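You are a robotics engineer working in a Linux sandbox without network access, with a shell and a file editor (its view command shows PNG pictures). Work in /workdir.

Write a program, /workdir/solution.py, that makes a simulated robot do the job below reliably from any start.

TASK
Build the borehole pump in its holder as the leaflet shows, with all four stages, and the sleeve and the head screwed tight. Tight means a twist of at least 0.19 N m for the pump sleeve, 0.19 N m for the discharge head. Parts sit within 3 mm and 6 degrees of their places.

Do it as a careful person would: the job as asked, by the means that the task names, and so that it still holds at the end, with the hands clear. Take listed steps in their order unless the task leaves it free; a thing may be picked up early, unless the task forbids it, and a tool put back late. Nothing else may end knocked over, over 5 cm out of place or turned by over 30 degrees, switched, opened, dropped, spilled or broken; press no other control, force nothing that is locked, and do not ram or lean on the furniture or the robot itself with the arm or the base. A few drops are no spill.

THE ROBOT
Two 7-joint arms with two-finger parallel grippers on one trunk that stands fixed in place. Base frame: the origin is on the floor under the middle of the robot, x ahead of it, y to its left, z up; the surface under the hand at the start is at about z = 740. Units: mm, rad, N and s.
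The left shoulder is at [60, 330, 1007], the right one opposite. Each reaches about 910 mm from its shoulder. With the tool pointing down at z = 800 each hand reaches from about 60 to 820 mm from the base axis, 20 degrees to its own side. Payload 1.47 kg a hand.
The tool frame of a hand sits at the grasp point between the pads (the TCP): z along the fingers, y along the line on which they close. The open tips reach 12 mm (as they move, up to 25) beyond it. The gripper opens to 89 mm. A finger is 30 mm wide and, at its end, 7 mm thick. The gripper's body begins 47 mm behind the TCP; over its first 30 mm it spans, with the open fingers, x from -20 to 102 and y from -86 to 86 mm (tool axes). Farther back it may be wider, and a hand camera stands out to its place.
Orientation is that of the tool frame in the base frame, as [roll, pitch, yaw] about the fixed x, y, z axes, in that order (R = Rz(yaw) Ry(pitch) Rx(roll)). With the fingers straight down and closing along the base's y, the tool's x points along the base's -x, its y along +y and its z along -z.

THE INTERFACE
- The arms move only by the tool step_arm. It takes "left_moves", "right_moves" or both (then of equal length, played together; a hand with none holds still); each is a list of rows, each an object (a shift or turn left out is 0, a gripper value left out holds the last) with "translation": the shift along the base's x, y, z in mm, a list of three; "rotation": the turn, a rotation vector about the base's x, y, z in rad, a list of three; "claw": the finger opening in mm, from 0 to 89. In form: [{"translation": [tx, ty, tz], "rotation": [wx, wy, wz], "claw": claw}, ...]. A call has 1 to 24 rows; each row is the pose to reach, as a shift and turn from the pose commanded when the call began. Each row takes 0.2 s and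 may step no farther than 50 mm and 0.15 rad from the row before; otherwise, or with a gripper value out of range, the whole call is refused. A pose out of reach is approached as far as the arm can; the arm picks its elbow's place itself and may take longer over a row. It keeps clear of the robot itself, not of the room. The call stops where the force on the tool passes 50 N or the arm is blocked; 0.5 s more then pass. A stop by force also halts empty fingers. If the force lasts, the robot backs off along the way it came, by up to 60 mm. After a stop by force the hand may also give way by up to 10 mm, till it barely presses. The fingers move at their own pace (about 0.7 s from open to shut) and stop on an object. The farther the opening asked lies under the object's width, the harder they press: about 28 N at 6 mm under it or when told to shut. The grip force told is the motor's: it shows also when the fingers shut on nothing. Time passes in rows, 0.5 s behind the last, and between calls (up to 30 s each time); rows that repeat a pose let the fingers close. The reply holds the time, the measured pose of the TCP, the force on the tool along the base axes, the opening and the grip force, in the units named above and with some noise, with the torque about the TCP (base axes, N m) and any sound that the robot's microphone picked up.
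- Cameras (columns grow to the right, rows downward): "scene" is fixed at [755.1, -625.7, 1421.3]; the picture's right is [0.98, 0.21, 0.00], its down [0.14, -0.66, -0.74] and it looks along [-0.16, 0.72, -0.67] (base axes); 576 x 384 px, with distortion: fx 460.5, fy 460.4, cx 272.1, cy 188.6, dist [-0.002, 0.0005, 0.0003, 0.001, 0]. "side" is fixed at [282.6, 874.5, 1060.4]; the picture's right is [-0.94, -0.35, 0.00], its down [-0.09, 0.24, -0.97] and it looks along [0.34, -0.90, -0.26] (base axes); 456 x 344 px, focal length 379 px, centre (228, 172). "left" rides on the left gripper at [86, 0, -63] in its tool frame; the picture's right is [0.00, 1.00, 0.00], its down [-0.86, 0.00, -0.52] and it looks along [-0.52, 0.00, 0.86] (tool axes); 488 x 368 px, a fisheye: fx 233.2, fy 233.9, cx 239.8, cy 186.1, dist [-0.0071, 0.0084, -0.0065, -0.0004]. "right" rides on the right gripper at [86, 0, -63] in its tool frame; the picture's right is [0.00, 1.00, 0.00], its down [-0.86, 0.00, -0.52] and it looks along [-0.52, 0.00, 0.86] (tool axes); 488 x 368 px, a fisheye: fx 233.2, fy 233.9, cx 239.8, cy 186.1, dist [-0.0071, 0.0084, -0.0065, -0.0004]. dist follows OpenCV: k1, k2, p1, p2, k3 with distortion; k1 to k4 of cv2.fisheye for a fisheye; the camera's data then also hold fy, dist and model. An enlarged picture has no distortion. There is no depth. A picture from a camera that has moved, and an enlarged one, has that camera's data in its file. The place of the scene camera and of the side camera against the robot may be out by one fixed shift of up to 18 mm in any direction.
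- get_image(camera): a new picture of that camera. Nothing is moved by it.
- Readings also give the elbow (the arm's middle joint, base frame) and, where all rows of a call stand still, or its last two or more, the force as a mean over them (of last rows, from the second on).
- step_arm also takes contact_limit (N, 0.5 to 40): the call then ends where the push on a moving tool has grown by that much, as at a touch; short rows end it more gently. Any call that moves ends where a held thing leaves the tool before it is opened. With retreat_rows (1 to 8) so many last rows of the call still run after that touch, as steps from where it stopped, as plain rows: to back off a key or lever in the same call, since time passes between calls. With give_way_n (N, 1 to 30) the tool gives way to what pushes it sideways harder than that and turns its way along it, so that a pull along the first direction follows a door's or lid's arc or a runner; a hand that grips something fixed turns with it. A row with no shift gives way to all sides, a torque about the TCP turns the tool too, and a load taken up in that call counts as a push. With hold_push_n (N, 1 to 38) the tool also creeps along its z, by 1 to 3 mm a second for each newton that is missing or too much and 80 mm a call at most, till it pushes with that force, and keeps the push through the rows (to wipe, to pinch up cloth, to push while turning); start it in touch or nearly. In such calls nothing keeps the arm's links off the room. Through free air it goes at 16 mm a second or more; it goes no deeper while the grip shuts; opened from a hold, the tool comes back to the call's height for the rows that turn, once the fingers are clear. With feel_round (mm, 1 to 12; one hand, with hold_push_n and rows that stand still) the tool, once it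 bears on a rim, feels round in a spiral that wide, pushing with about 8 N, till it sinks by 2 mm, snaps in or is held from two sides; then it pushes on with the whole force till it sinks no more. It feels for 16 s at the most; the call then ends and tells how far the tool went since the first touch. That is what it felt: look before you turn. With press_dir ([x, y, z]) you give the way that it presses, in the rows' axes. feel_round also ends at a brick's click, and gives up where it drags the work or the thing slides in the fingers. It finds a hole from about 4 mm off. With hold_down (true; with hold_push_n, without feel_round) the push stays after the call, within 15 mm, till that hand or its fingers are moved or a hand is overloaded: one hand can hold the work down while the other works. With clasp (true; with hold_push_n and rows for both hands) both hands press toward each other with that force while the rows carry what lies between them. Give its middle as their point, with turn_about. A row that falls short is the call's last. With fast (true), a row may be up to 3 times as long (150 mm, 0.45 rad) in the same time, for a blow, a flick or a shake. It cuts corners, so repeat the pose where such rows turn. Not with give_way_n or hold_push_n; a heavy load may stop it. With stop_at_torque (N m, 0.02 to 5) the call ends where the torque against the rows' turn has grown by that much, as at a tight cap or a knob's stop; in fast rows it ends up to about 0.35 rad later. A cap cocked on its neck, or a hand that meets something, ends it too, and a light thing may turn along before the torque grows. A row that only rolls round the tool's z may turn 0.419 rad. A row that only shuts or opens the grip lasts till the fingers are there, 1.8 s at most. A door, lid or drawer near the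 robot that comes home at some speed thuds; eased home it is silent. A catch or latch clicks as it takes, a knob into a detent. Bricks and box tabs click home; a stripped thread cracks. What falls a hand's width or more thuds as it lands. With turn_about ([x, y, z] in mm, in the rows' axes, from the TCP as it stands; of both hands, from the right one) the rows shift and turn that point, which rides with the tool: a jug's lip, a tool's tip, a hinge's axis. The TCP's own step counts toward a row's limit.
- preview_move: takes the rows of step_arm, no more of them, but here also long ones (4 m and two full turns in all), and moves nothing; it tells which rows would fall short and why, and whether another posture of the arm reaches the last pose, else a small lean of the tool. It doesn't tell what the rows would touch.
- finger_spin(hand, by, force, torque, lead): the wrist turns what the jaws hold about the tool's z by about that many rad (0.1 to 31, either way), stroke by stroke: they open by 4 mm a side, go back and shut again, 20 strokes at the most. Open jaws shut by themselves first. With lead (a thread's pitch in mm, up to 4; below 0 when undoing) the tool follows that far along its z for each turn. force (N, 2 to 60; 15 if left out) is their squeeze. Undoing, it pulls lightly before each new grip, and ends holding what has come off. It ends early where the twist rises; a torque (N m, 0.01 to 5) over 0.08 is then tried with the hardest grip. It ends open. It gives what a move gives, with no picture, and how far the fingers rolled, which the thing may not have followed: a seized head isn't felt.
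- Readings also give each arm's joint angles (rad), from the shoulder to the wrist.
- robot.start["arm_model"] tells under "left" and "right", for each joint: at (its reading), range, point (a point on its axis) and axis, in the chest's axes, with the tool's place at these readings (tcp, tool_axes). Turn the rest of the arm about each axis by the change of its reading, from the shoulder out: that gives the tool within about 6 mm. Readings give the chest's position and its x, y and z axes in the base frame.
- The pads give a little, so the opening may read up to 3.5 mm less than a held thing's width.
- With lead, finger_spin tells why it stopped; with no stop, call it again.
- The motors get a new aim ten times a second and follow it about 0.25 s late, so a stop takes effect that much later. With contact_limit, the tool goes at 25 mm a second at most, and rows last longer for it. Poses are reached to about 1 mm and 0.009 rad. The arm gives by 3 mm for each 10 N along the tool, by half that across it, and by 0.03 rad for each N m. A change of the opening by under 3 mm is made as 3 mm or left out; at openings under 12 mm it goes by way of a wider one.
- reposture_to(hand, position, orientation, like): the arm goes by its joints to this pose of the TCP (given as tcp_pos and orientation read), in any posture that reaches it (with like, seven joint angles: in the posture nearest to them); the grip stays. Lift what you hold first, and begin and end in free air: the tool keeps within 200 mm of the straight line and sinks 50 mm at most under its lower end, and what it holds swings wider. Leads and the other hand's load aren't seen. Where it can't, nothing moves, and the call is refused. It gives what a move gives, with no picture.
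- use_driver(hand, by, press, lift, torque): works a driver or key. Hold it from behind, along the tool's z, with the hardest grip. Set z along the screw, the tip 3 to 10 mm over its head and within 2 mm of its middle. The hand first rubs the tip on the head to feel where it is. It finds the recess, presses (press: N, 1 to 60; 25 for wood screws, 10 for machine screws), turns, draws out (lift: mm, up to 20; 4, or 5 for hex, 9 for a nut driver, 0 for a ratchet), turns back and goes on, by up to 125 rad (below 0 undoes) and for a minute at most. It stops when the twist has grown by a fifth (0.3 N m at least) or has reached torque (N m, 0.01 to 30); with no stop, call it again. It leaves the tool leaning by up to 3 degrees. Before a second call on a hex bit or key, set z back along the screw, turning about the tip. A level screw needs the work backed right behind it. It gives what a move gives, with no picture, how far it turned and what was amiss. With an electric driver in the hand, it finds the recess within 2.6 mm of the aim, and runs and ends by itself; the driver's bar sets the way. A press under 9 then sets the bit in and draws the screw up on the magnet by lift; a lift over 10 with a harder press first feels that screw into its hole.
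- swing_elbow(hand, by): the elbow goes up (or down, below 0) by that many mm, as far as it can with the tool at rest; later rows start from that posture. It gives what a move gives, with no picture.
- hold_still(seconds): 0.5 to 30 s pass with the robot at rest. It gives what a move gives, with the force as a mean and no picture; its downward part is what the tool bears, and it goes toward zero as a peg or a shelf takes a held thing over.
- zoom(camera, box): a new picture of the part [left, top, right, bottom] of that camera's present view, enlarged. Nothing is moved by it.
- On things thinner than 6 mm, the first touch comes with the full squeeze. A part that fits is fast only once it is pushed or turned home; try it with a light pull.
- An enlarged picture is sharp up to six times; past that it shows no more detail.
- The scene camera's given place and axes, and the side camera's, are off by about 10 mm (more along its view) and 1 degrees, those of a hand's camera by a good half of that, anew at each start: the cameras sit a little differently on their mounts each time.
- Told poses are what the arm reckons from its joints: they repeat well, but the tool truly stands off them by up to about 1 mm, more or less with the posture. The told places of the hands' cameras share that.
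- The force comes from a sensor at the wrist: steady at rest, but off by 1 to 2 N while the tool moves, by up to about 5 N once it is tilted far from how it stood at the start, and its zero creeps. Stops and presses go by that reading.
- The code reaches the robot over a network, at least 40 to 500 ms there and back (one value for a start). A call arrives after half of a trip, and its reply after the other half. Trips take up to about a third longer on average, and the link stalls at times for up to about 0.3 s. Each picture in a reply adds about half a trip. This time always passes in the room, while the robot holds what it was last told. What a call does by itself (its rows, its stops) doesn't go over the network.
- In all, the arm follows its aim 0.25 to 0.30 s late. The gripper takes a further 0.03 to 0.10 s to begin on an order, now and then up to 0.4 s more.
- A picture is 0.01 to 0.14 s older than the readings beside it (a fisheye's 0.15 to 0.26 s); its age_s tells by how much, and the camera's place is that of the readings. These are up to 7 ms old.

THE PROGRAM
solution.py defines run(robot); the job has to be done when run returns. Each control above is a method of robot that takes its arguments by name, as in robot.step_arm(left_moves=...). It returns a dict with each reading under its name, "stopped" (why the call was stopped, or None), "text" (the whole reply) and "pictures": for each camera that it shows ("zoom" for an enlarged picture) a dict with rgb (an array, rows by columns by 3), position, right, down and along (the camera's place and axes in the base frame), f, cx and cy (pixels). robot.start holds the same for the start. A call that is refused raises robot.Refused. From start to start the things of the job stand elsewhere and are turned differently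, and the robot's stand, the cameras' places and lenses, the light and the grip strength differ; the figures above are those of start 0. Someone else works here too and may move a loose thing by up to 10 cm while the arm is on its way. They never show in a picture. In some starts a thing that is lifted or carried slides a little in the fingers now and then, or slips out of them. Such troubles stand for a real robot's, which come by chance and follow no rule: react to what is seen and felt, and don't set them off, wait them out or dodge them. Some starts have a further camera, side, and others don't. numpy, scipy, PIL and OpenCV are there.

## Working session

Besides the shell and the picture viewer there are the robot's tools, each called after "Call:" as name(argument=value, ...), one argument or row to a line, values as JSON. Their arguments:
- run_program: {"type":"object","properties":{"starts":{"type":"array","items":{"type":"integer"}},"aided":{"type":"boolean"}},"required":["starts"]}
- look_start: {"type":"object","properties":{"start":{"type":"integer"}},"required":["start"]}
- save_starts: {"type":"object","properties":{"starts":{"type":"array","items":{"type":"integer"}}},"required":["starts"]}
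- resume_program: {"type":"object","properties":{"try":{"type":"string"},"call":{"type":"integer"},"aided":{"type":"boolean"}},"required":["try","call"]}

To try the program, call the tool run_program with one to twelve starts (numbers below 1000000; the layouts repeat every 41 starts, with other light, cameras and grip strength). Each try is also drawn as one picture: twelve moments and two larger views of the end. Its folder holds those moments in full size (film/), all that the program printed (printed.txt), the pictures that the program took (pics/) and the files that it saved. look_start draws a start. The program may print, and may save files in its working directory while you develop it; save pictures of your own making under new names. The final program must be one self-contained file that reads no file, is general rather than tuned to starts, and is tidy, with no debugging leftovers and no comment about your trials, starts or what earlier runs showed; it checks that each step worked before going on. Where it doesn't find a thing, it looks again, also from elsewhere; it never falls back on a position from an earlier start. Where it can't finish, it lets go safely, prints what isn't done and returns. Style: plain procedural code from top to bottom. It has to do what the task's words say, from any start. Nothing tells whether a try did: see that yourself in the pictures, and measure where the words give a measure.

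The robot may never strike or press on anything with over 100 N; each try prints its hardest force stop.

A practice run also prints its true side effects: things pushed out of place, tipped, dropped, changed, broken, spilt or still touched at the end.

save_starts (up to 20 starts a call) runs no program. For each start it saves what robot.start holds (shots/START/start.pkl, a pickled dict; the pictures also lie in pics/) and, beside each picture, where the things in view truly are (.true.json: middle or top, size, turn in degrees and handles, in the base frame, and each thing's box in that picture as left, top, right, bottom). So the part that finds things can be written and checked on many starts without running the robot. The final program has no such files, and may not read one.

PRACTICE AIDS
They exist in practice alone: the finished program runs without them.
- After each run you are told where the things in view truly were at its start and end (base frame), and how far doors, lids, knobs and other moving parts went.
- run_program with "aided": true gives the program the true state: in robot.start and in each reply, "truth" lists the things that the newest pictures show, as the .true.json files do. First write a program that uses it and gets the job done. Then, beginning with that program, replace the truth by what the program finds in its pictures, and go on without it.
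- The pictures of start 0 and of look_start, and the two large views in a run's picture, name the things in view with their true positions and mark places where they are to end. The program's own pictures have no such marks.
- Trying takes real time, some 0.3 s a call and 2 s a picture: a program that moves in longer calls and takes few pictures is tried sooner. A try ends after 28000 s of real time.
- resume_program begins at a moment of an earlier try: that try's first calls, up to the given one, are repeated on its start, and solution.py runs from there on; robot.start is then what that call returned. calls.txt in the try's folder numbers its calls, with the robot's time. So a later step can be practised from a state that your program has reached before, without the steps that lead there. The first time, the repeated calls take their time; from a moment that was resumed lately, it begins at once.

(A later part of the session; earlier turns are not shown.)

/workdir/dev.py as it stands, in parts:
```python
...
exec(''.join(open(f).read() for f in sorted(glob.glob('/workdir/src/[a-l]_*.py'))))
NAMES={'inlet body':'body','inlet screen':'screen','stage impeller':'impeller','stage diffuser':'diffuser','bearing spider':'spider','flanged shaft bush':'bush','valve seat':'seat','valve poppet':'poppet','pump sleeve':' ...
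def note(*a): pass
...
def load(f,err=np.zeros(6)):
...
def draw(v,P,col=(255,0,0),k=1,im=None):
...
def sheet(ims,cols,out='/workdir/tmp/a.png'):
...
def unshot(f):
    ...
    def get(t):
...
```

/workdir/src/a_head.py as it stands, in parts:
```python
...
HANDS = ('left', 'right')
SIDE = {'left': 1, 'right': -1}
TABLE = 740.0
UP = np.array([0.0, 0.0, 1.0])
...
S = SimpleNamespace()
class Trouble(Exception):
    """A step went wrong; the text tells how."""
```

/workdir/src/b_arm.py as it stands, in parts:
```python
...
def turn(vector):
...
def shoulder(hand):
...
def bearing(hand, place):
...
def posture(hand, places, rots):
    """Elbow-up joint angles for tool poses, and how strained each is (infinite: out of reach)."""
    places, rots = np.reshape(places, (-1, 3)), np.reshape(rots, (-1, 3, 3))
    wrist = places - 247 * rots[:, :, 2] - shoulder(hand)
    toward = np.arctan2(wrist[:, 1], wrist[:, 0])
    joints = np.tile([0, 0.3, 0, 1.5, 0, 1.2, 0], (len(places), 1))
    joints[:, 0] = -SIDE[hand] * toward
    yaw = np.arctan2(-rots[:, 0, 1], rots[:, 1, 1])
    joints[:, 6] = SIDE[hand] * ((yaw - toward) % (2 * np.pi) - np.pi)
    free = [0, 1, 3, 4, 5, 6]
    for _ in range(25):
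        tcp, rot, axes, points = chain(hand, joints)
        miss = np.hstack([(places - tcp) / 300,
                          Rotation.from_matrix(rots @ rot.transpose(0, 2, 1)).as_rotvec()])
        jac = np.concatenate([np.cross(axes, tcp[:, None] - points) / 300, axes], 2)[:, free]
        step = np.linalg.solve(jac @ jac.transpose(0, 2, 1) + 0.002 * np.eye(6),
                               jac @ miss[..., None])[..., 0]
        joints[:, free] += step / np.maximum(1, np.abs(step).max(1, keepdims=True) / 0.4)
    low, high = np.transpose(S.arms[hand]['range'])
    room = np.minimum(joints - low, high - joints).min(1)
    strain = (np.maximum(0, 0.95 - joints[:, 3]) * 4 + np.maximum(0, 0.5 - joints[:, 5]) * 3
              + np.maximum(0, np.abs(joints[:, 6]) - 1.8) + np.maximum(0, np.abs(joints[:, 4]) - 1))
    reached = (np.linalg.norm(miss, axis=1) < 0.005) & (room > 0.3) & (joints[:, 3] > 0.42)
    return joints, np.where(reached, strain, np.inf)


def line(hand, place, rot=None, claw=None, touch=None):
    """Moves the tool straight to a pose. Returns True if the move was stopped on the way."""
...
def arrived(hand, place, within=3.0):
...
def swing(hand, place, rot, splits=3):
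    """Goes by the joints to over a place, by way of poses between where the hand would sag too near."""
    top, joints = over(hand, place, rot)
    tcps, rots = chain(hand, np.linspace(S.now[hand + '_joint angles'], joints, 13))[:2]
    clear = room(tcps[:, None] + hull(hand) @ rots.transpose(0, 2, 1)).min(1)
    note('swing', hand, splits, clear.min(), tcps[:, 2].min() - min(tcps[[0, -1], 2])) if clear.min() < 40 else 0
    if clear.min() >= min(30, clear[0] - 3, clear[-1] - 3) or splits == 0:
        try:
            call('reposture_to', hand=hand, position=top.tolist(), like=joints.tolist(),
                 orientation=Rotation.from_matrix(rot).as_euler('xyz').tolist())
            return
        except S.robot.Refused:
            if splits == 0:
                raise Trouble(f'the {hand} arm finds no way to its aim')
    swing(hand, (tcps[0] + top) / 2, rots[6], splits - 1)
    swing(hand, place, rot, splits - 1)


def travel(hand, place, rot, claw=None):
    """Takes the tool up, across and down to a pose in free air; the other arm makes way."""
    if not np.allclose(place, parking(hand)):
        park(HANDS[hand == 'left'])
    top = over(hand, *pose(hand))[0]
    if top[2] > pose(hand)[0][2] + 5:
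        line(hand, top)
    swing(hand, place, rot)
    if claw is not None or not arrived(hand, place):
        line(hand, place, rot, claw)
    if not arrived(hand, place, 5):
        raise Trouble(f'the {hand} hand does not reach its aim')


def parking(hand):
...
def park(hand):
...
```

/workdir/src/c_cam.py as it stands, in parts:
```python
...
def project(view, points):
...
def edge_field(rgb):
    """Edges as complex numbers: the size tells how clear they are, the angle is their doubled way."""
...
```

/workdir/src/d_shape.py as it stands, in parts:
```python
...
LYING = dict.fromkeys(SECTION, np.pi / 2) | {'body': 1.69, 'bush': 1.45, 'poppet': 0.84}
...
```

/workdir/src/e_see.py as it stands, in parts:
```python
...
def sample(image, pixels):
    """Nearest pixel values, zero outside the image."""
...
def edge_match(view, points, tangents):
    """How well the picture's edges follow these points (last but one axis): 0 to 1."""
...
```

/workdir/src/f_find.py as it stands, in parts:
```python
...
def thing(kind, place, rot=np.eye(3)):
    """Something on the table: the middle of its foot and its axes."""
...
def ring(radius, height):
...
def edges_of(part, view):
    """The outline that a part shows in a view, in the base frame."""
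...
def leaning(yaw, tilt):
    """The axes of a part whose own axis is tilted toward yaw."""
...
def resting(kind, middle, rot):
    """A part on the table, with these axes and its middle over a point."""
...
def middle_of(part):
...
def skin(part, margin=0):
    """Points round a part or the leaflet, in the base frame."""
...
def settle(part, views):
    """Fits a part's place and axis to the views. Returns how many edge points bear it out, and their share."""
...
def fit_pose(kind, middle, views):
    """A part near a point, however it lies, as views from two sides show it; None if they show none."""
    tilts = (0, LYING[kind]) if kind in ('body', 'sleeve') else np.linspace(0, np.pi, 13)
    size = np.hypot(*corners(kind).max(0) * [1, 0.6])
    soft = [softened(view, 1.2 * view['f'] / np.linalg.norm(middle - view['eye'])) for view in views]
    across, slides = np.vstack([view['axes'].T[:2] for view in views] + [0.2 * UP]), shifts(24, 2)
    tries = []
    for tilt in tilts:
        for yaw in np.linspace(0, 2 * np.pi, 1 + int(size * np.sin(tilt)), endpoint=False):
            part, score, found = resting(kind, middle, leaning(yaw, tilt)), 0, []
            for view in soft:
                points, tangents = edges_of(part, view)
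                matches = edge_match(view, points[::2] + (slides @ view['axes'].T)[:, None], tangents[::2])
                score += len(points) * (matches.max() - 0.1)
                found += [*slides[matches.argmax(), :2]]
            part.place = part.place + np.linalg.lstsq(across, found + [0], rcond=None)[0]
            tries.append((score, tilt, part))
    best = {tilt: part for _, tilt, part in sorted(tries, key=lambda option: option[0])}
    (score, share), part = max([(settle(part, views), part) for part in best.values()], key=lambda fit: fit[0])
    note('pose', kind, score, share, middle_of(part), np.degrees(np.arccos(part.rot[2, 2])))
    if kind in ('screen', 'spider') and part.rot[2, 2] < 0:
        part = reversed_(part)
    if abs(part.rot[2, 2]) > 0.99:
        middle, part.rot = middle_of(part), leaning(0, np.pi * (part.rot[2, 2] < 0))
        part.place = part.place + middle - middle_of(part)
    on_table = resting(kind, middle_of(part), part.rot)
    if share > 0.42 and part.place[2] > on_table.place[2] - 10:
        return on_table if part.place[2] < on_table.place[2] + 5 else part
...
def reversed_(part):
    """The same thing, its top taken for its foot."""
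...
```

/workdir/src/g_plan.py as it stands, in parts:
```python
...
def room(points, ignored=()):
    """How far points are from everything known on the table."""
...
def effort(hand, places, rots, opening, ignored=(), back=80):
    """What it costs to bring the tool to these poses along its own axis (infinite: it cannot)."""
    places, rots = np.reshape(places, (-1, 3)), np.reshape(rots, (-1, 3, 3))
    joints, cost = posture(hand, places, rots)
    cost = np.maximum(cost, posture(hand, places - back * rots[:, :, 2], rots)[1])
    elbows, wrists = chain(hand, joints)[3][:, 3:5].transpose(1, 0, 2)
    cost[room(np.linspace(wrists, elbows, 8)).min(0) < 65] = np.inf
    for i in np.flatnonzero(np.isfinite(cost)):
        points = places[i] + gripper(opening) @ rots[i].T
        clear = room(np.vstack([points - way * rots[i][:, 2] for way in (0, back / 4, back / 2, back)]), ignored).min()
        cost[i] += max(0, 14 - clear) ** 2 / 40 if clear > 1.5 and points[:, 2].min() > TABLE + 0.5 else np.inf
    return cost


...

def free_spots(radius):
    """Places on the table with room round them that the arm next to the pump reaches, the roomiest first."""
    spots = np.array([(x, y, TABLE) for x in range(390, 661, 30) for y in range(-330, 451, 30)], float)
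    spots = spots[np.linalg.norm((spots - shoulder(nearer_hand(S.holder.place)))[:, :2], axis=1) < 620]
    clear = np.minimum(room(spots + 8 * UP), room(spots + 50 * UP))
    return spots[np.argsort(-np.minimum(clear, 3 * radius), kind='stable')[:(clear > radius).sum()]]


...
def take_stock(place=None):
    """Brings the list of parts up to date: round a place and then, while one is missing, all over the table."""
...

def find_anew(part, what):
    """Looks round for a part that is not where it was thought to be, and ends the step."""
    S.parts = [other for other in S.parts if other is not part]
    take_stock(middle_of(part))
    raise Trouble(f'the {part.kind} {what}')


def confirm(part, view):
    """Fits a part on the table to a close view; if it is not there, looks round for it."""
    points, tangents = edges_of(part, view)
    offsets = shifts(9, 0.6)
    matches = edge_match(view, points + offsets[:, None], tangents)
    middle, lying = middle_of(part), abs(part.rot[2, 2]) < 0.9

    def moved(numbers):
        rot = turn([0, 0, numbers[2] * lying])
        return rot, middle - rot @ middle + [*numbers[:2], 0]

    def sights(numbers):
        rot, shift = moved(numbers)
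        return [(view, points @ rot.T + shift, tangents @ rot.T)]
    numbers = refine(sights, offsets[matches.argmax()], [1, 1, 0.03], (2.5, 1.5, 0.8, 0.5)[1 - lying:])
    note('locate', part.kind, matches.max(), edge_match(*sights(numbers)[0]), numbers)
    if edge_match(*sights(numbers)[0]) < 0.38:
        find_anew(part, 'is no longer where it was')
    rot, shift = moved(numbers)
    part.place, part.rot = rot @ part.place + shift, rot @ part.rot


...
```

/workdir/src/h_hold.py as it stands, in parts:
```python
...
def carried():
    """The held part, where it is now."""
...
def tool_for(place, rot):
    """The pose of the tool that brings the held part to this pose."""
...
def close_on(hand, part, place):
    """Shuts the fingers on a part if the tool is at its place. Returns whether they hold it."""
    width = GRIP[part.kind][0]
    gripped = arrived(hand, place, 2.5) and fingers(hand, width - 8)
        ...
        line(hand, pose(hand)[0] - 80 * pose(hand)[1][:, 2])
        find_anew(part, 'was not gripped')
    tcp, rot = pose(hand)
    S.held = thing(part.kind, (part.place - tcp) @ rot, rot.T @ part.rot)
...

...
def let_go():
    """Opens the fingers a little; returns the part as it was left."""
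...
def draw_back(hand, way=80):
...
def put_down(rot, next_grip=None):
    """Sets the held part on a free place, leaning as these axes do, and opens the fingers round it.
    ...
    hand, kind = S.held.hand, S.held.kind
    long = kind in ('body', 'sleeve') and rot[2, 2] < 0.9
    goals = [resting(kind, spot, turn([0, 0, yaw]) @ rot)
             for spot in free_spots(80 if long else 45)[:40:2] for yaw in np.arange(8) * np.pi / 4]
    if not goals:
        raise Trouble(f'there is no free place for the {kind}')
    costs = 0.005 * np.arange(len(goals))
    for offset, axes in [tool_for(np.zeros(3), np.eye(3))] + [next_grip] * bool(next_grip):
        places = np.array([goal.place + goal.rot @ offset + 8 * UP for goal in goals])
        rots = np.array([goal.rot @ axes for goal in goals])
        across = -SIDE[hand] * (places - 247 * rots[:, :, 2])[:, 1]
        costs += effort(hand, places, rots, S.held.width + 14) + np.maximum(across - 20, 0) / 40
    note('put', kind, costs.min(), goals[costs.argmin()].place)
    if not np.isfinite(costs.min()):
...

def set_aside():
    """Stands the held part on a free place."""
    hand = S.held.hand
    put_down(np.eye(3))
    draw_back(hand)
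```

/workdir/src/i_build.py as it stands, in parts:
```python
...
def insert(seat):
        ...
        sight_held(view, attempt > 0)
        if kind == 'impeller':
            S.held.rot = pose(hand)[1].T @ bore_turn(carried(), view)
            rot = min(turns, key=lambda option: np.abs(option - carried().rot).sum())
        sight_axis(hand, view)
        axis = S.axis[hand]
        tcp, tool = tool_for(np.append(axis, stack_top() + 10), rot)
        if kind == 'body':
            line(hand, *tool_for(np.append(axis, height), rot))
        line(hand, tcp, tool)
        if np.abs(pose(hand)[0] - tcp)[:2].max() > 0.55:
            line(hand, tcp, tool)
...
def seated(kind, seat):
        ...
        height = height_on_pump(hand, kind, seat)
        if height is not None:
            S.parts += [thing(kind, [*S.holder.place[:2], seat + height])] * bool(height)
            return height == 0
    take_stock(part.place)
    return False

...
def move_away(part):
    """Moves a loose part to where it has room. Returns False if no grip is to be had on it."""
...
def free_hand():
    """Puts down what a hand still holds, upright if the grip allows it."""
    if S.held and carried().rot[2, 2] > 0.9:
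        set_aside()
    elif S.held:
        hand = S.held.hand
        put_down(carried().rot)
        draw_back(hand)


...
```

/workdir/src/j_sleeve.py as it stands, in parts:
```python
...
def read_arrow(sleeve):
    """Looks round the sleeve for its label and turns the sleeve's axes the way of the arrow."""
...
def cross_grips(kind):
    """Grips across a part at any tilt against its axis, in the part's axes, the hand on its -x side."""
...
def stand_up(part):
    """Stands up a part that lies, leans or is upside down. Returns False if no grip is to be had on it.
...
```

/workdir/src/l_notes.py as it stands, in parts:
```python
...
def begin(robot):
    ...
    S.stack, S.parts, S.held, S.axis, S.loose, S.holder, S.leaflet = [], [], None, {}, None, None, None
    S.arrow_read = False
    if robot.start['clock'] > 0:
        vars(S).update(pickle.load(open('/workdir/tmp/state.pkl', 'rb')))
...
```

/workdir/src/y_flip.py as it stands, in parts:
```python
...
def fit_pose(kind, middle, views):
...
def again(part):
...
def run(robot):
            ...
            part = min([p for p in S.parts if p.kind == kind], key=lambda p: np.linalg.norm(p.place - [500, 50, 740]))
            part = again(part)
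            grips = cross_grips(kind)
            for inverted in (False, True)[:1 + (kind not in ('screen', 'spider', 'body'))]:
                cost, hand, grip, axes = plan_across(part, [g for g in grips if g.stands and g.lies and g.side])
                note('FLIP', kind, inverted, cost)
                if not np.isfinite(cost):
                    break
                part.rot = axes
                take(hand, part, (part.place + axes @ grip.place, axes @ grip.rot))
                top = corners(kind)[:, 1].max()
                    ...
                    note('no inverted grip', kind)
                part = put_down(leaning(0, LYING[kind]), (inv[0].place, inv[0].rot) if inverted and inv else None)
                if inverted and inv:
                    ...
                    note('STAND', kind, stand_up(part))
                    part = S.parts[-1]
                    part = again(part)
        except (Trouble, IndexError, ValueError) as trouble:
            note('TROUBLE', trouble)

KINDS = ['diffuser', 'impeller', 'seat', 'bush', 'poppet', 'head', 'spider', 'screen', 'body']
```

```bash
cd /workdir && cat >> dev.py <<'E'
def studies(pattern='runs/03[7-9]_*/study_*.pkl'):
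    out=[]
    for f in sorted(glob.glob(pattern)):
        d=pickle.load(open(f,'rb'));d['file']=f
        for v in d['views']:
            v['raw']=v['rgb'];v['rgb']=np.float32(v['rgb']);v['edges']=edge_field(v['rgb']);v['free']=np.ones(v['rgb'].shape[:2],np.float32)
        out.append(d)
    return out
E
cat > t23.py <<'E'
from dev import *
import dev
dev.note=lambda *a:print('   ',*[np.round(x,2) if not isinstance(x,str) else x for x in a])
ims=[]
for d in studies():
    if d['kind'] not in sys.argv[1:] or np.linalg.norm(d['truth']['centre']-d['middle'])>80: continue
    print(d['file'],d['truth']['centre'],d['truth']['tilt'])
    p=fit_pose(d['kind'],d['middle'],d['views'])
    for v in d['views']:
        im=draw(v,edges_of(p,v)[0],k=1) if p else v['raw'];h=im.shape[0]//5*(d['kind']!='body')
        ims.append(cv2.resize(im[h:im.shape[0]-h,h:im.shape[1]-h],(260,260)))
sheet(ims,6)
E
python3 t23.py diffuser body
```

```text
runs/037_start133/study_114.pkl [540.0, 450.0, 750.0] 0
    pose diffuser 96.57 0.54 [540.13 450.16 745.82] 176.55
runs/037_start133/study_149.pkl [389.0, 59.0, 750.0] 180
    pose diffuser 163.85 0.71 [388.52  59.9  746.9 ] 176.26
runs/037_start133/study_169.pkl [427.0, -31.0, 750.0] 180
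    pose diffuser 164.79 0.71 [427.81 -31.53 748.35] 176.97
runs/037_start133/study_551.pkl [690.0, -84.0, 813.0] 0
    pose body 220.58 0.77 [691.21 -84.13 766.15] 0.16
runs/037_start133/study_578.pkl [437.0, 450.0, 770.0] 89
    pose body 28.03 0.34 [387.61 450.08 769.51] 95.04
runs/037_start133/study_586.pkl [437.0, 450.0, 770.0] 89
    pose body -88.2 0.11 [440.39 472.01 759.32] 0.8
runs/037_start133/study_60.pkl [397.0, 72.0, 750.0] 0
    pose diffuser 112.42 0.58 [397.41  71.76 745.06] 176.31
runs/037_start133/study_87.pkl [392.0, 62.0, 764.0] 90
    pose diffuser 169.37 0.85 [393.65  61.7  764.71] 90.71
runs/037_start134/study_145.pkl [361.0, -168.0, 750.0] 180
    pose diffuser 141.28 0.65 [ 361.04 -168.13  744.66] 176.62
runs/037_start134/study_59.pkl [401.0, -89.0, 750.0] 0
    pose diffuser 110.86 0.57 [400.25 -89.06 746.21] 175.42
runs/037_start134/study_689.pkl [554.0, 82.0, 813.0] 0
    pose body 228.8 0.79 [553.73  82.01 764.87] 0.09
runs/037_start134/study_85.pkl [388.0, -149.0, 764.0] 90
    pose diffuser 78.65 0.6 [ 393.62 -150.73  756.33] 90.12
```

View /workdir/tmp/a.png

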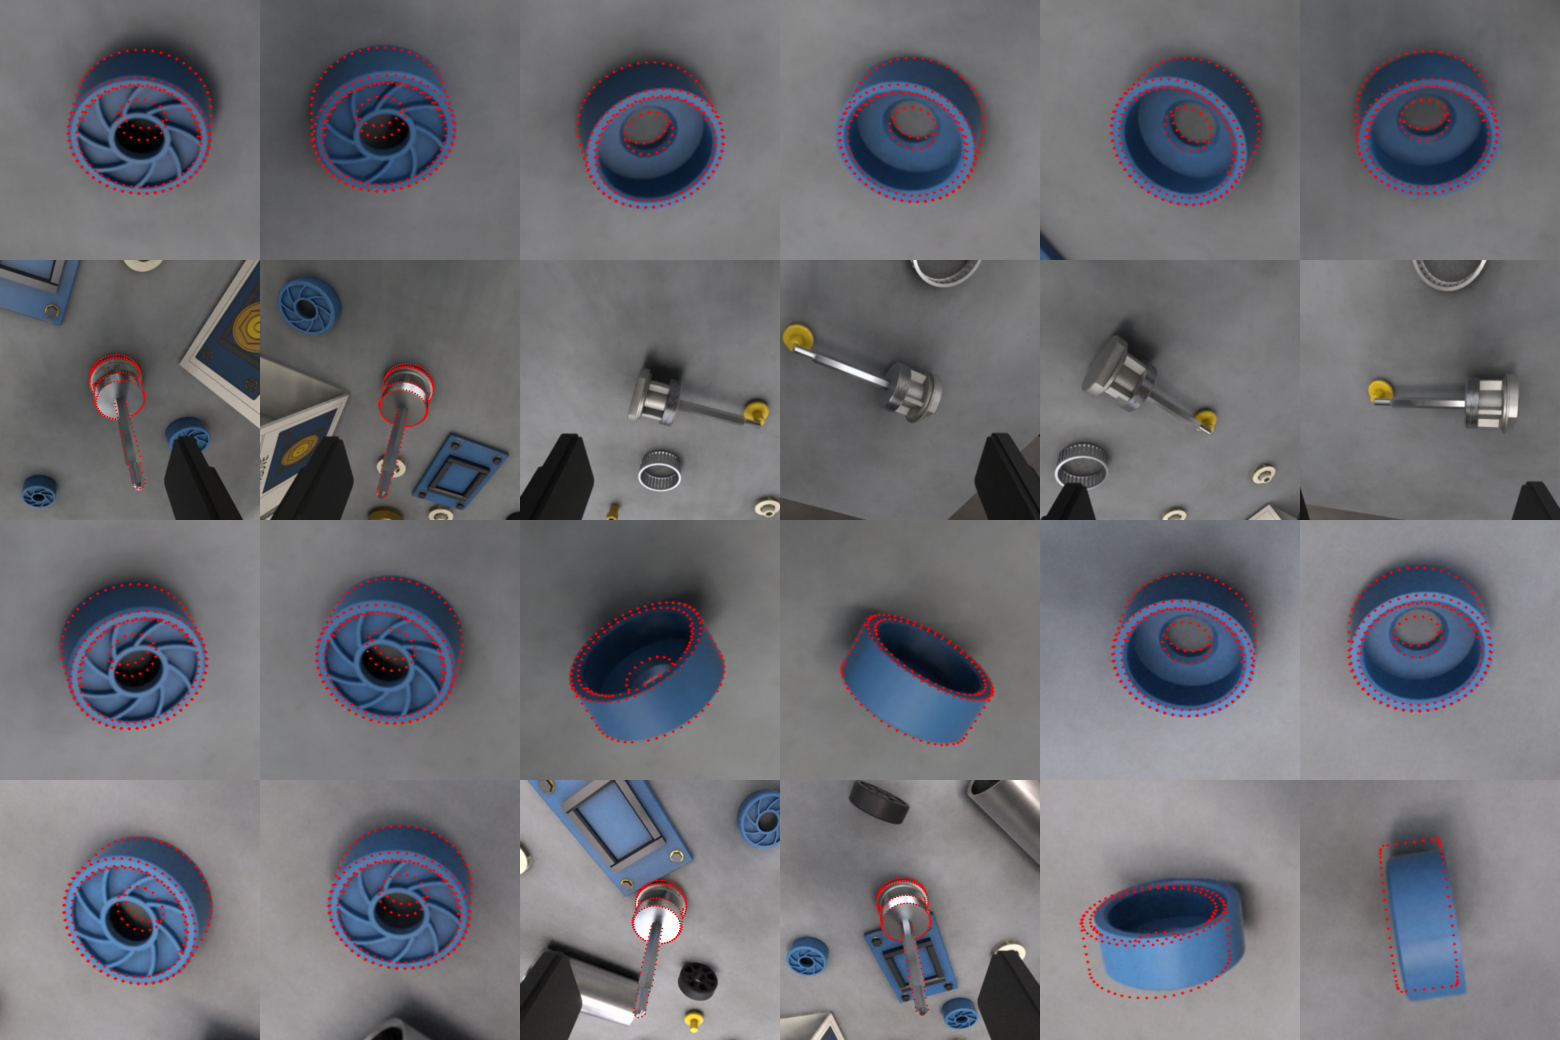

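```bash
cd /workdir && cat > t24.py <<'E'
from dev import *
import dev
ims=[]
for d in studies():
    if d['kind']=='diffuser' and np.linalg.norm(d['truth']['centre']-d['middle'])<80:
        p=fit_pose(d['kind'],d['middle'],d['views'])
        out=[]
        for q in (p,reversed_(p)):
            for v in d['views']:
                eye=(v['eye']-q.place)@q.rot
                if eye[2]>0.3*np.linalg.norm(eye):
                    pts=np.vstack([ring(r,19) for r in (13,15,17,19)]);T=np.vstack([ring(1,0)]*4)
                    out.append([np.abs(sample(v['edges'],project(v,q.place+pts@q.rot.T))).mean(),edge_match(v,q.place+pts@q.rot.T,T@q.rot.T)])
        print(d['file'],d['truth']['tilt'],np.array(out).ravel())
    if d['kind']=='body' and d['truth']['tilt']>80 and '578' in d['file']:
        p=resting('body',[387.6,450.1],leaning(0,1.66));print(settle(p,d['views']),middle_of(p))
        ims+=[draw(v,edges_of(p,v)[0],k=2)[200:800] for v in d['views']]
sheet(ims,2)
E
python3 t24.py
```

```text
runs/037_start133/study_114.pkl 0 [ 0.7  -0.    0.58  0.01]
runs/037_start133/study_149.pkl 180 [ 0.42 -0.16  0.4  -0.19]
runs/037_start133/study_169.pkl 180 [ 0.38 -0.17  0.38 -0.21]
(np.float64(25.272904730205973), np.float64(0.3410715160350495)) [387.62 451.48 766.59]
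runs/037_start133/study_60.pkl 0 [ 0.68 -0.02  0.63 -0.01]
runs/037_start133/study_87.pkl 90 [0.43 0.01 0.54 0.18]
runs/037_start134/study_145.pkl 180 [ 0.47 -0.13  0.44 -0.14]
runs/037_start134/study_59.pkl 0 [0.65 0.02 0.63 0.02]
runs/037_start134/study_85.pkl 90 [ 0.57 -0.05]
```

View /workdir/tmp/a.png

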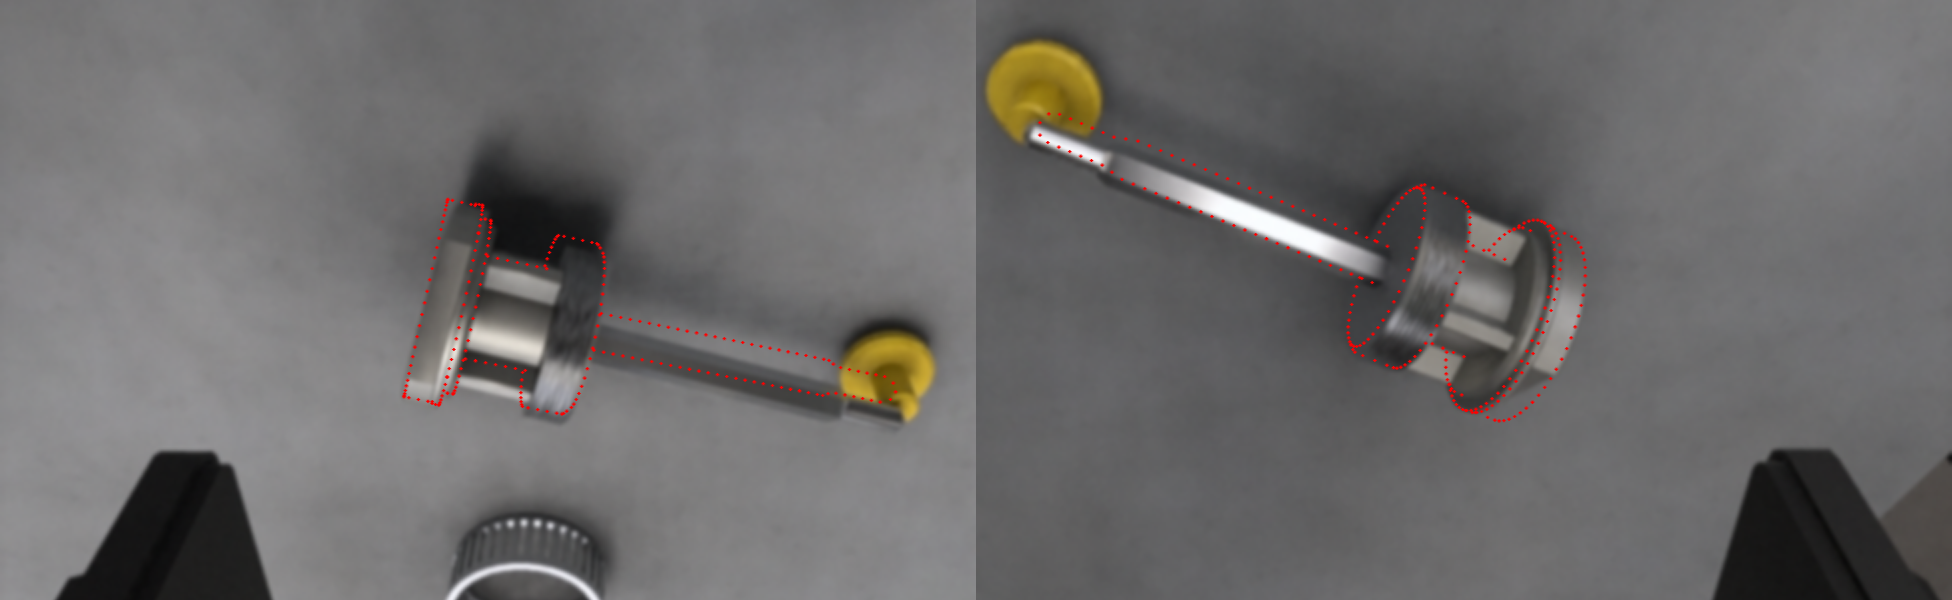

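```bash
cd /workdir && cat > t24.py <<'E'
from dev import *
import dev
D=studies()
for f in sorted(glob.glob('runs/035*/drop_*_side0.pkl')):
    V=[unshot(g) for g in (f,f.replace('side0','side1')) if os.path.exists(g)];t=V[0]['new'][0]
    D.append(dict(kind=t['kind'],truth=t,middle=np.array(t['centre']),views=V,file=f))
for d in D:
    if d['kind'] in ('diffuser','seat','impeller','bush','head') and np.linalg.norm(d['truth']['centre']-d['middle'])<80:
        p=fit_pose(d['kind'],d['middle'],d['views'])
        if p is None: print(d['file'],d['kind'],None);continue
        out=[]
        for q in (p,reversed_(p)):
            out+=[*settle(q,d['views']),np.degrees(np.arccos(q.rot[2,2]))]
        print(d['file'][5:],d['kind'],d['truth']['tilt'],np.array(out))
E
python3 t24.py
```

```text
037_start133/study_114.pkl diffuser 0 [117.46   0.59 175.96  94.28   0.69   4.17]
037_start133/study_149.pkl diffuser 180 [175.48   0.73 176.6   45.92   0.49   8.91]
037_start133/study_169.pkl diffuser 180 [165.11   0.71 176.88  84.39   0.66   0.75]
037_start133/study_180.pkl impeller 0 [105.41   0.79   0.68  40.31   0.56 162.46]
037_start133/study_191.pkl seat 0 [168.24   0.95   0.44 149.43   0.8  177.36]
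037_start133/study_205.pkl bush 0 [ 62.26   0.86   0.09  18.97   0.55 174.62]
037_start133/study_337.pkl head 0 [160.77   0.72   0.33  15.32   0.36 172.63]
037_start133/study_363.pkl head 90 [98.72  0.65 90.81 -1.37  0.3  81.99]
037_start133/study_390.pkl head 0 [178.3    0.77   0.28  25.22   0.39 174.58]
037_start133/study_426.pkl head 180 [128.07   0.76 177.66  23.85   0.36   6.86]
037_start133/study_462.pkl head 0 [177.67   0.77   0.21  18.91   0.37 173.38]
037_start133/study_60.pkl diffuser 0 [111.92   0.58 174.94  92.68   0.69   4.51]
037_start133/study_87.pkl diffuser 90 [169.33   0.85  90.72  84.56   0.66  89.35]
037_start134/study_104.pkl impeller 0 [101.21   0.77   1.05  29.77   0.5  160.91]
037_start134/study_145.pkl diffuser 180 [173.89   0.73 176.79  77.46   0.63   0.67]
037_start134/study_156.pkl seat 0 [162.26   0.92   0.45 136.14   0.76 177.67]
037_start134/study_182.pkl seat 90 [134.56   0.86  90.18  71.64   0.59  90.8 ]
037_start134/study_208.pkl seat 0 [163.9    0.93   0.46 140.82   0.78 177.61]
037_start134/study_243.pkl seat 180 [156.82   0.83 177.72  59.39   0.53   0.93]
037_start134/study_280.pkl seat 0 [169.58   0.95   0.33 148.09   0.8  177.35]
037_start134/study_291.pkl bush 0 [ 60.67   0.84   0.26   9.45   0.43 174.87]
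037_start134/study_317.pkl bush 83 [ 48.32   0.81  83.56  14.19   0.47 106.83]
037_start134/study_343.pkl bush 0 [ 62.29   0.86   0.18  12.57   0.47 175.41]
037_start134/study_369.pkl bush 83 [ 46.45   0.79  83.02  12.27   0.45 106.52]
037_start134/study_395.pkl bush 0 [ 59.86   0.83   0.17  17.11   0.53 175.22]
037_start134/study_521.pkl head 0 [170.82   0.75   0.23  24.95   0.39 169.04]
037_start134/study_548.pkl head 107 [119.63   0.68 106.95  -9.83   0.26  67.85]
037_start134/study_59.pkl diffuser 0 [115.34   0.59 175.37 102.89   0.73   3.31]
037_start134/study_85.pkl diffuser 90 [91.49  0.67 87.4  40.64  0.6  89.98]
035_start130/drop_3_side0.pkl diffuser 180 [155.12   0.69 177.71  55.73   0.53   1.5 ]
```

```bash
cd /workdir && python3 - <<'E'
def sub(p,a,b):
    s=open(p).read(); assert s.count(a)==1,(p,a,s.count(a)); open(p,'w').write(s.replace(a,b))
f='src/f_find.py'
sub(f,"tilts = (0, LYING[kind]) if kind in ('body', 'sleeve') else np.linspace(0, np.pi, 13)",
      "tilts = {'body': (0, 1.45, 1.57, 1.69), 'sleeve': (0, np.pi / 2)}.get(kind, np.linspace(0, np.pi, 13))")
sub(f,"""    (score, share), part = max([(settle(part, views), part) for part in best.values()], key=lambda fit: fit[0])
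    note('pose', kind, score, share,""","""    part = max(best.values(), key=lambda part: settle(part, views)[0])
    share, part = max([(settle(twin, views)[1], twin) for twin in (part, reversed_(part))], key=lambda fit: fit[0])
    note('pose', kind, share,""")
b='src/b_arm.py'
sub(b,"""                 orientation=Rotation.from_matrix(rot).as_euler('xyz').tolist())
            return
        except S.robot.Refused:
            if splits == 0:
                raise Trouble(f'the {hand} arm finds no way to its aim')
    swing(hand, (tcps[0] + top) / 2, rots[6], splits - 1)
    swing(hand, place, rot, splits - 1)
""","""                 orientation=Rotation.from_matrix(rot).as_euler('xyz').tolist())
            return True
        except S.robot.Refused:
            if splits == 0:
                return False
    return swing(hand, (tcps[0] + top) / 2, rots[6], splits - 1) and swing(hand, place, rot, splits - 1)
""")
sub(b,"""    swing(hand, place, rot)
    if claw is not None or not arrived(hand, place):
        line(hand, place, rot, claw)
    if not arrived(hand, place, 5):
""","""    if swing(hand, place, rot) and (claw is not None or not arrived(hand, place)):
        line(hand, place, rot, claw)
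    if not arrived(hand, place, 5):
        S.barred[hand].append(place - WRIST * rot[:, 2])
""")
sub(b,"wrist = places - 247 * rots","wrist = places - WRIST * rots")
sub(b,"park(HANDS[hand == 'left'])","park(OTHER[hand])")
sub('src/a_head.py',"TABLE = 740.0","OTHER = {'left': 'right', 'right': 'left'}\nTABLE = 740.0\nWRIST = 247.0")
g='src/g_plan.py'
sub(g,"""    cost[room(np.linspace(wrists, elbows, 8)).min(0) < 65] = np.inf
""","""    cost[room(np.linspace(wrists, elbows, 8)).min(0) < 65] = np.inf
    robot = np.vstack([np.linspace(shoulder(OTHER[hand]), parking(OTHER[hand]), 4), S.chest - [60, 0, 0]])
    near = np.linalg.norm((np.stack([wrists, places])[:, :, None] - robot)[..., :2], axis=-1).min((0, 2))
    cost += np.maximum(330 - near, 0) / 25
    for spot in S.barred[hand]:
        cost += 5 * (np.linalg.norm((places - WRIST * rots[:, :, 2] - spot)[:, :2], axis=1) < 70)
""")
sub(g,'''def free_spots(radius):''','''def free_spots():''')
sub(g,"""    return spots[np.argsort(-np.minimum(clear, 3 * radius), kind='stable')[:(clear > radius).sum()]]""",
"""    return spots[np.argsort(-np.minimum(clear, 140), kind='stable')[:40:2]]""")
sub(g,'''def find_anew(part, what):
    """Looks round for a part that is not where it was thought to be, and ends the step."""
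    S.parts = [other for other in S.parts if other is not part]
    take_stock(middle_of(part))
    raise Trouble(f'the {part.kind} {what}')
''','''def find_anew(part):
    """Forgets where a part was thought to be, and looks round for it."""
    S.parts = [other for other in S.parts if other is not part]
    take_stock(middle_of(part))
''')
sub(g,"""        find_anew(part, 'is no longer where it was')
""","""        find_anew(part)
        raise Trouble(f'the {part.kind} is no longer where it was')
""")
h='src/h_hold.py'
sub(h,"""        find_anew(part, 'was not gripped')
""","""        find_anew(part)
        raise Trouble(f'the {part.kind} was not gripped')
""")
sub(h,"""    long = kind in ('body', 'sleeve') and rot[2, 2] < 0.9
    goals = [resting(kind, spot, turn([0, 0, yaw]) @ rot)
             for spot in free_spots(80 if long else 45)[:40:2] for yaw in np.arange(8) * np.pi / 4]
    if not goals:
        raise Trouble(f'there is no free place for the {kind}')
    costs = 0.005 * np.arange(len(goals))
""","""    goals = [resting(kind, spot, turn([0, 0, yaw]) @ rot) for spot in free_spots() for yaw in np.arange(8) * np.pi / 4]
    costs = np.array([0.005 * i if room(skin(goal)).min() > 15 else np.inf for i, goal in enumerate(goals)])
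""")
sub(h,"goal.rot @ offset + 8 * UP","goal.rot @ offset + 11 * UP")
sub(h,"""        rots = np.array([goal.rot @ axes for goal in goals])
        across = -SIDE[hand] * (places - 247 * rots[:, :, 2])[:, 1]
        costs += effort(hand, places, rots, S.held.width + 14) + np.maximum(across - 20, 0) / 40
""","""        costs += effort(hand, places, [goal.rot @ axes for goal in goals], S.held.width + 14)
""")
sub(h,'''def set_aside():
    """Stands the held part on a free place."""
    hand = S.held.hand
    put_down(np.eye(3))
    draw_back(hand)
''','''def set_aside(rot=np.eye(3)):
    """Leaves the held part on a free place, standing unless other axes are given."""
    hand = S.held.hand
    part = put_down(rot)
    draw_back(hand)
    return part
''')
i='src/i_build.py'
sub(i,"""    if S.held and carried().rot[2, 2] > 0.9:
        set_aside()
    elif S.held:
        hand = S.held.hand
        put_down(carried().rot)
        draw_back(hand)
""","""    if S.held:
        find_anew(set_aside(np.eye(3) if carried().rot[2, 2] > 0.9 else carried().rot))
""")
sub(i,"""        if height is not None:
            S.parts += [thing(kind, [*S.holder.place[:2], seat + height])] * bool(height)
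            return height == 0
    take_stock(part.place)
""","""        if height == 0:
            return True
        if height:
            S.parts.append(thing(kind, [*S.holder.place[:2], seat + height]))
            if move_away(S.parts[-1]):
                find_anew(S.parts[-1])
            return False
    take_stock(part.place)
""")
j='src/j_sleeve.py'
sub(j,"""    set_aside()
    return True""","""    part = set_aside()
    if part.kind != 'sleeve':
        find_anew(part)
    return True""")
sub('src/l_notes.py',"    S.arrow_read = False\n","    S.arrow_read, S.barred = False, {hand: [] for hand in HANDS}\n")
y='src/y_flip.py'
s=open(y).read()
s=s.replace("""                    part = S.parts[-1]
                    part = again(part)
""","""                    part = S.parts[-1]
""").replace("KINDS = [","KINDS = ['sleeve', 'body', 'impeller', 'diffuser', 'seat', 'bush', 'spider']  #")
s=s.replace("""            part = again(part)
            grips""","""            part = again(part)
            if kind == 'sleeve':
                read_arrow(part)
                stand_up(part)
                part = again(S.parts[-1])
                read_arrow(part)
                note('ARROW', S.arrow_read, part.rot[2, 2])
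                continue
            grips""")
s=s.replace("if g.stands and g.lies and g.side])","if g.stands and g.lies and g.side] if kind != 'impeller' else [g for g in imp if g.stands])")
s=s.replace("""            for inverted in""","""            imp = grips
            for inverted in""")
s=s.replace("""                part = put_down(leaning(0, LYING[kind]), (inv""","""                if kind == 'impeller':
                    spot = free_spots()[5]
                    for tilt in (1.5,):
                        goal = resting(kind, spot, leaning(bearing(hand, spot) + np.pi, 2.2 if inverted else tilt))
                        travel(hand, *tool_for(goal.place + (60 if inverted else 25) * UP, goal.rot))
                    part = let_go()
                    S.parts.append(part)
                    inv = None
                else:
                    part = put_down(leaning(0, LYING[kind]), (inv""")
open(y,'w').write(s)
E
./mk.sh y_flip.py
cat > t25.py <<'E'
from dev import *
for k in ('impeller','bush','poppet'):
    G=cross_grips(k);print(k,[(round(g.side,1),round(g.tilt,1),g.stands*1,g.lies*1,round(g.cost,1)) for g in G if g.stands and g.lies][:12], sorted({(round(g.side,1),round(g.tilt,1)) for g in G if g.stands}))
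E
python3 t25.py
```

```text
1602 solution.py
impeller [(3.1, np.float64(1.0), np.int64(1), np.int64(1), np.float64(1.6)), (3.1, np.float64(1.2), np.int64(1), np.int64(1), np.float64(1.8)), (3.1, np.float64(1.2), np.int64(1), np.int64(1), np.float64(1.8)), (3.1, np.float64(1.0), np.int64(1), np.int64(1), np.float64(2.0)), (3.1, np.float64(1.2), np.int64(1), np.int64(1), np.float64(2.2))] [(0, np.float64(0.0)), (0, np.float64(0.2)), (0, np.float64(0.4)), (0, np.float64(0.6)), (3.1, np.float64(0.0)), (3.1, np.float64(0.2)), (3.1, np.float64(0.4)), (3.1, np.float64(0.6)), (3.1, np.float64(0.8)), (3.1, np.float64(1.0)), (3.1, np.float64(1.2))]
bush [(3.1, np.float64(1.2), np.int64(1), np.int64(1), np.float64(1.3)), (0, np.float64(0.4), np.int64(1), np.int64(1), 1.4), (0, np.float64(0.6), np.int64(1), np.int64(1), 1.4), (0, np.float64(0.8), np.int64(1), np.int64(1), np.float64(1.4)), (3.1, np.float64(0.8), np.int64(1), np.int64(1), np.float64(1.4)), (3.1, np.float64(1.0), np.int64(1), np.int64(1), np.float64(1.6)), (3.1, np.float64(1.2), np.int64(1), np.int64(1), np.float64(1.8)), (3.1, np.float64(1.2), np.int64(1), np.int64(1), np.float64(1.8)), (0, np.float64(0.4), np.int64(1), np.int64(1), 1.8), (0, np.float64(0.6), np.int64(1), np.int64(1), 1.8), (3.1, np.float64(0.8), np.int64(1), np.int64(1), np.float64(1.8)), (3.1, np.float64(1.0), np.int64(1), np.int64(1), np.float64(2.0))] [(0, np.float64(0.0)), (0, np.float64(0.2)), (0, np.float64(0.4)), (0, np.float64(0.6)), (0, np.float64(0.8)), (3.1, np.float64(0.0)), (3.1, np.float64(0.2)), (3.1, np.float64(0.4)), (3.1, np.float64(0.6)), (3.1, np.float64(0.8)), (3.1, np.float64(1.0)), (3.1, np.float64(1.2)), (3.1, np.float64(1.4))]
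poppet [(0, np.float64(0.0), np.int64(1), np.int64(1), 0.5), (0, np.float64(0.0), np.int64(1), np.int64(1), 0.9), (0, np.float64(0.2), np.int64(1), np.int64(1), 0.9), (0, np.float64(0.4), np.int64(1), np.int64(1), 0.9), (3.1, np.float64(0.2), np.int64(1), np.int64(1), 0.9), (3.1, np.float64(0.4), np.int64(1), np.int64(1), 0.9), (0, np.float64(0.0), np.int64(1), np.int64(1), 1.0), (3.1, np.float64(1.2), np.int64(1), np.int64(1), np.float64(1.3)), (0, np.float64(0.0), np.int64(1), np.int64(1), 1.4), (0, np.float64(0.0), np.int64(1), np.int64(1), 1.4), (0, np.float64(0.0), np.int64(1), np.int64(1), 1.4), (0, np.float64(0.2), np.int64(1), np.int64(1), 1.4)] [(0, np.float64(0.0)), (0, np.float64(0.2)), (0, np.float64(0.4)), (0, np.float64(0.6)), (0, np.float64(0.8)), (3.1, np.float64(0.0)), (3.1, np.float64(0.2)), (3.1, np.float64(0.4)), (3.1, np.float64(0.6)), (3.1, np.float64(0.8)), (3.1, np.float64(1.0)), (3.1, np.float64(1.2)), (3.1, np.float64(1.4))]
```

Call:
run_program(
  starts=[135,136],
  aided=true,
)

```text
start 135: the program ran to its end; ended at 1030 s after 565 calls; force stops 0; side effects: bh impeller2 is still touched; picture: runs/038_start135/film.png
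truly, at the start (base frame, mm): inlet body middle [624.0, 199.0, 813.0], turned -80.0 degrees; inlet screen middle [753.0, -143.0, 752.0], turned -77.0 degrees; stage impeller middle [447.0, 216.0, 749.0], turned -115.0 degrees; stage diffuser middle [482.0, 132.0, 750.0], turned 74.0 degrees; stage impeller middle [630.0, 333.0, 749.0], turned -20.0 degrees; stage diffuser middle [764.0, -268.0, 750.0], turned 21.0 degrees; stage impeller middle [517.0, 207.0, 749.0], turned 2.0 degrees; stage diffuser middle [709.0, 103.0, 750.0], turned 6.0 degrees; stage impeller middle [527.0, 489.0, 749.0], turned 114.0 degrees; stage diffuser middle [433.0, -131.0, 750.0], turned -83.0 degrees; bearing spider middle [760.0, 324.0, 748.0], turned 129.0 degrees; flanged shaft bush middle [580.0, 413.0, 752.0], turned -48.0 degrees; valve seat middle [533.0, 47.0, 749.0], turned -11.0 degrees; valve poppet middle [553.0, -62.0, 754.0], turned 4.0 degrees; pump sleeve middle [656.0, -198.0, 769.0], turned -171.0 degrees; discharge head middle [722.0, -47.0, 762.0], turned 82.0 degrees
truly, at the end (base frame, mm): inlet body middle [366.0, 6.0, 813.0], turned 45.0 degrees; inlet screen middle [753.0, -143.0, 752.0], turned -77.0 degrees; stage impeller middle [447.0, 216.0, 749.0], turned -115.0 degrees; stage diffuser middle [482.0, 132.0, 750.0], turned 74.0 degrees; stage impeller middle [630.0, 333.0, 749.0], turned -20.0 degrees; stage diffuser middle [764.0, -268.0, 750.0], turned 21.0 degrees; stage impeller middle [481.0, 362.0, 979.0], turned 105.0 degrees; stage diffuser middle [709.0, 103.0, 750.0], turned 6.0 degrees; stage impeller middle [527.0, 489.0, 749.0], turned 114.0 degrees; stage diffuser middle [433.0, -131.0, 750.0], turned -83.0 degrees; bearing spider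 middle [760.0, 324.0, 748.0], turned 129.0 degrees; flanged shaft bush middle [580.0, 413.0, 752.0], turned -48.0 degrees; valve seat middle [533.0, 47.0, 749.0], turned -11.0 degrees; valve poppet middle [553.0, -62.0, 754.0], turned 4.0 degrees; pump sleeve middle [656.0, -198.0, 769.0], turned -171.0 degrees; discharge head middle [722.0, -47.0, 762.0], turned 82.0 degrees

start 136: the program ran to its end; ended at 816 s after 439 calls; force stops 1, the hardest at 56 N; side effects: bh impeller2 is still touched; bh sleeve is still touched; picture: runs/038_start136/film.png
truly, at the start (base frame, mm): inlet body middle [463.0, 131.0, 813.0], turned -80.0 degrees; inlet screen middle [371.0, 22.0, 752.0], turned 35.0 degrees; stage impeller middle [707.0, 360.0, 749.0], turned -110.0 degrees; stage diffuser middle [644.0, -138.0, 750.0], turned -10.0 degrees; stage impeller middle [598.0, 398.0, 749.0], turned -18.0 degrees; stage diffuser middle [786.0, -309.0, 750.0], turned 113.0 degrees; stage impeller middle [629.0, 83.0, 749.0], turned -30.0 degrees; stage diffuser middle [561.0, -244.0, 750.0], turned -115.0 degrees; stage impeller middle [666.0, 239.0, 749.0], turned 166.0 degrees; stage diffuser middle [506.0, -398.0, 750.0], turned -47.0 degrees; bearing spider middle [328.0, 170.0, 748.0], turned -108.0 degrees; flanged shaft bush middle [648.0, -75.0, 752.0], turned 15.0 degrees; valve seat middle [350.0, -310.0, 749.0], turned -162.0 degrees; valve poppet middle [503.0, -76.0, 754.0], turned 99.0 degrees; pump sleeve middle [439.0, -127.0, 769.0], turned -52.0 degrees; discharge head middle [733.0, -181.0, 762.0], turned 30.0 degrees
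truly, at the end (base frame, mm): inlet body middle [463.0, 131.0, 813.0], turned -80.0 degrees; inlet screen middle [371.0, 22.0, 752.0], turned 35.0 degrees; stage impeller middle [707.0, 360.0, 749.0], turned -110.0 degrees; stage diffuser middle [644.0, -138.0, 750.0], turned -10.0 degrees; stage impeller middle [598.0, 398.0, 749.0], turned -18.0 degrees; stage diffuser middle [786.0, -309.0, 750.0], turned 113.0 degrees; stage impeller middle [458.0, -243.0, 842.0], turned 36.0 degrees; stage diffuser middle [561.0, -244.0, 750.0], turned -115.0 degrees; stage impeller middle [666.0, 239.0, 749.0], turned 166.0 degrees; stage diffuser middle [506.0, -398.0, 750.0], turned -47.0 degrees; bearing spider middle [328.0, 170.0, 748.0], turned -108.0 degrees; flanged shaft bush middle [648.0, -75.0, 752.0], turned 15.0 degrees; valve seat middle [350.0, -310.0, 749.0], turned -162.0 degrees; valve poppet middle [503.0, -76.0, 754.0], turned 99.0 degrees; pump sleeve middle [439.0, -127.0, 769.0], turned -50.0 degrees; discharge head middle [733.0, -181.0, 762.0], turned 30.0 degrees
```

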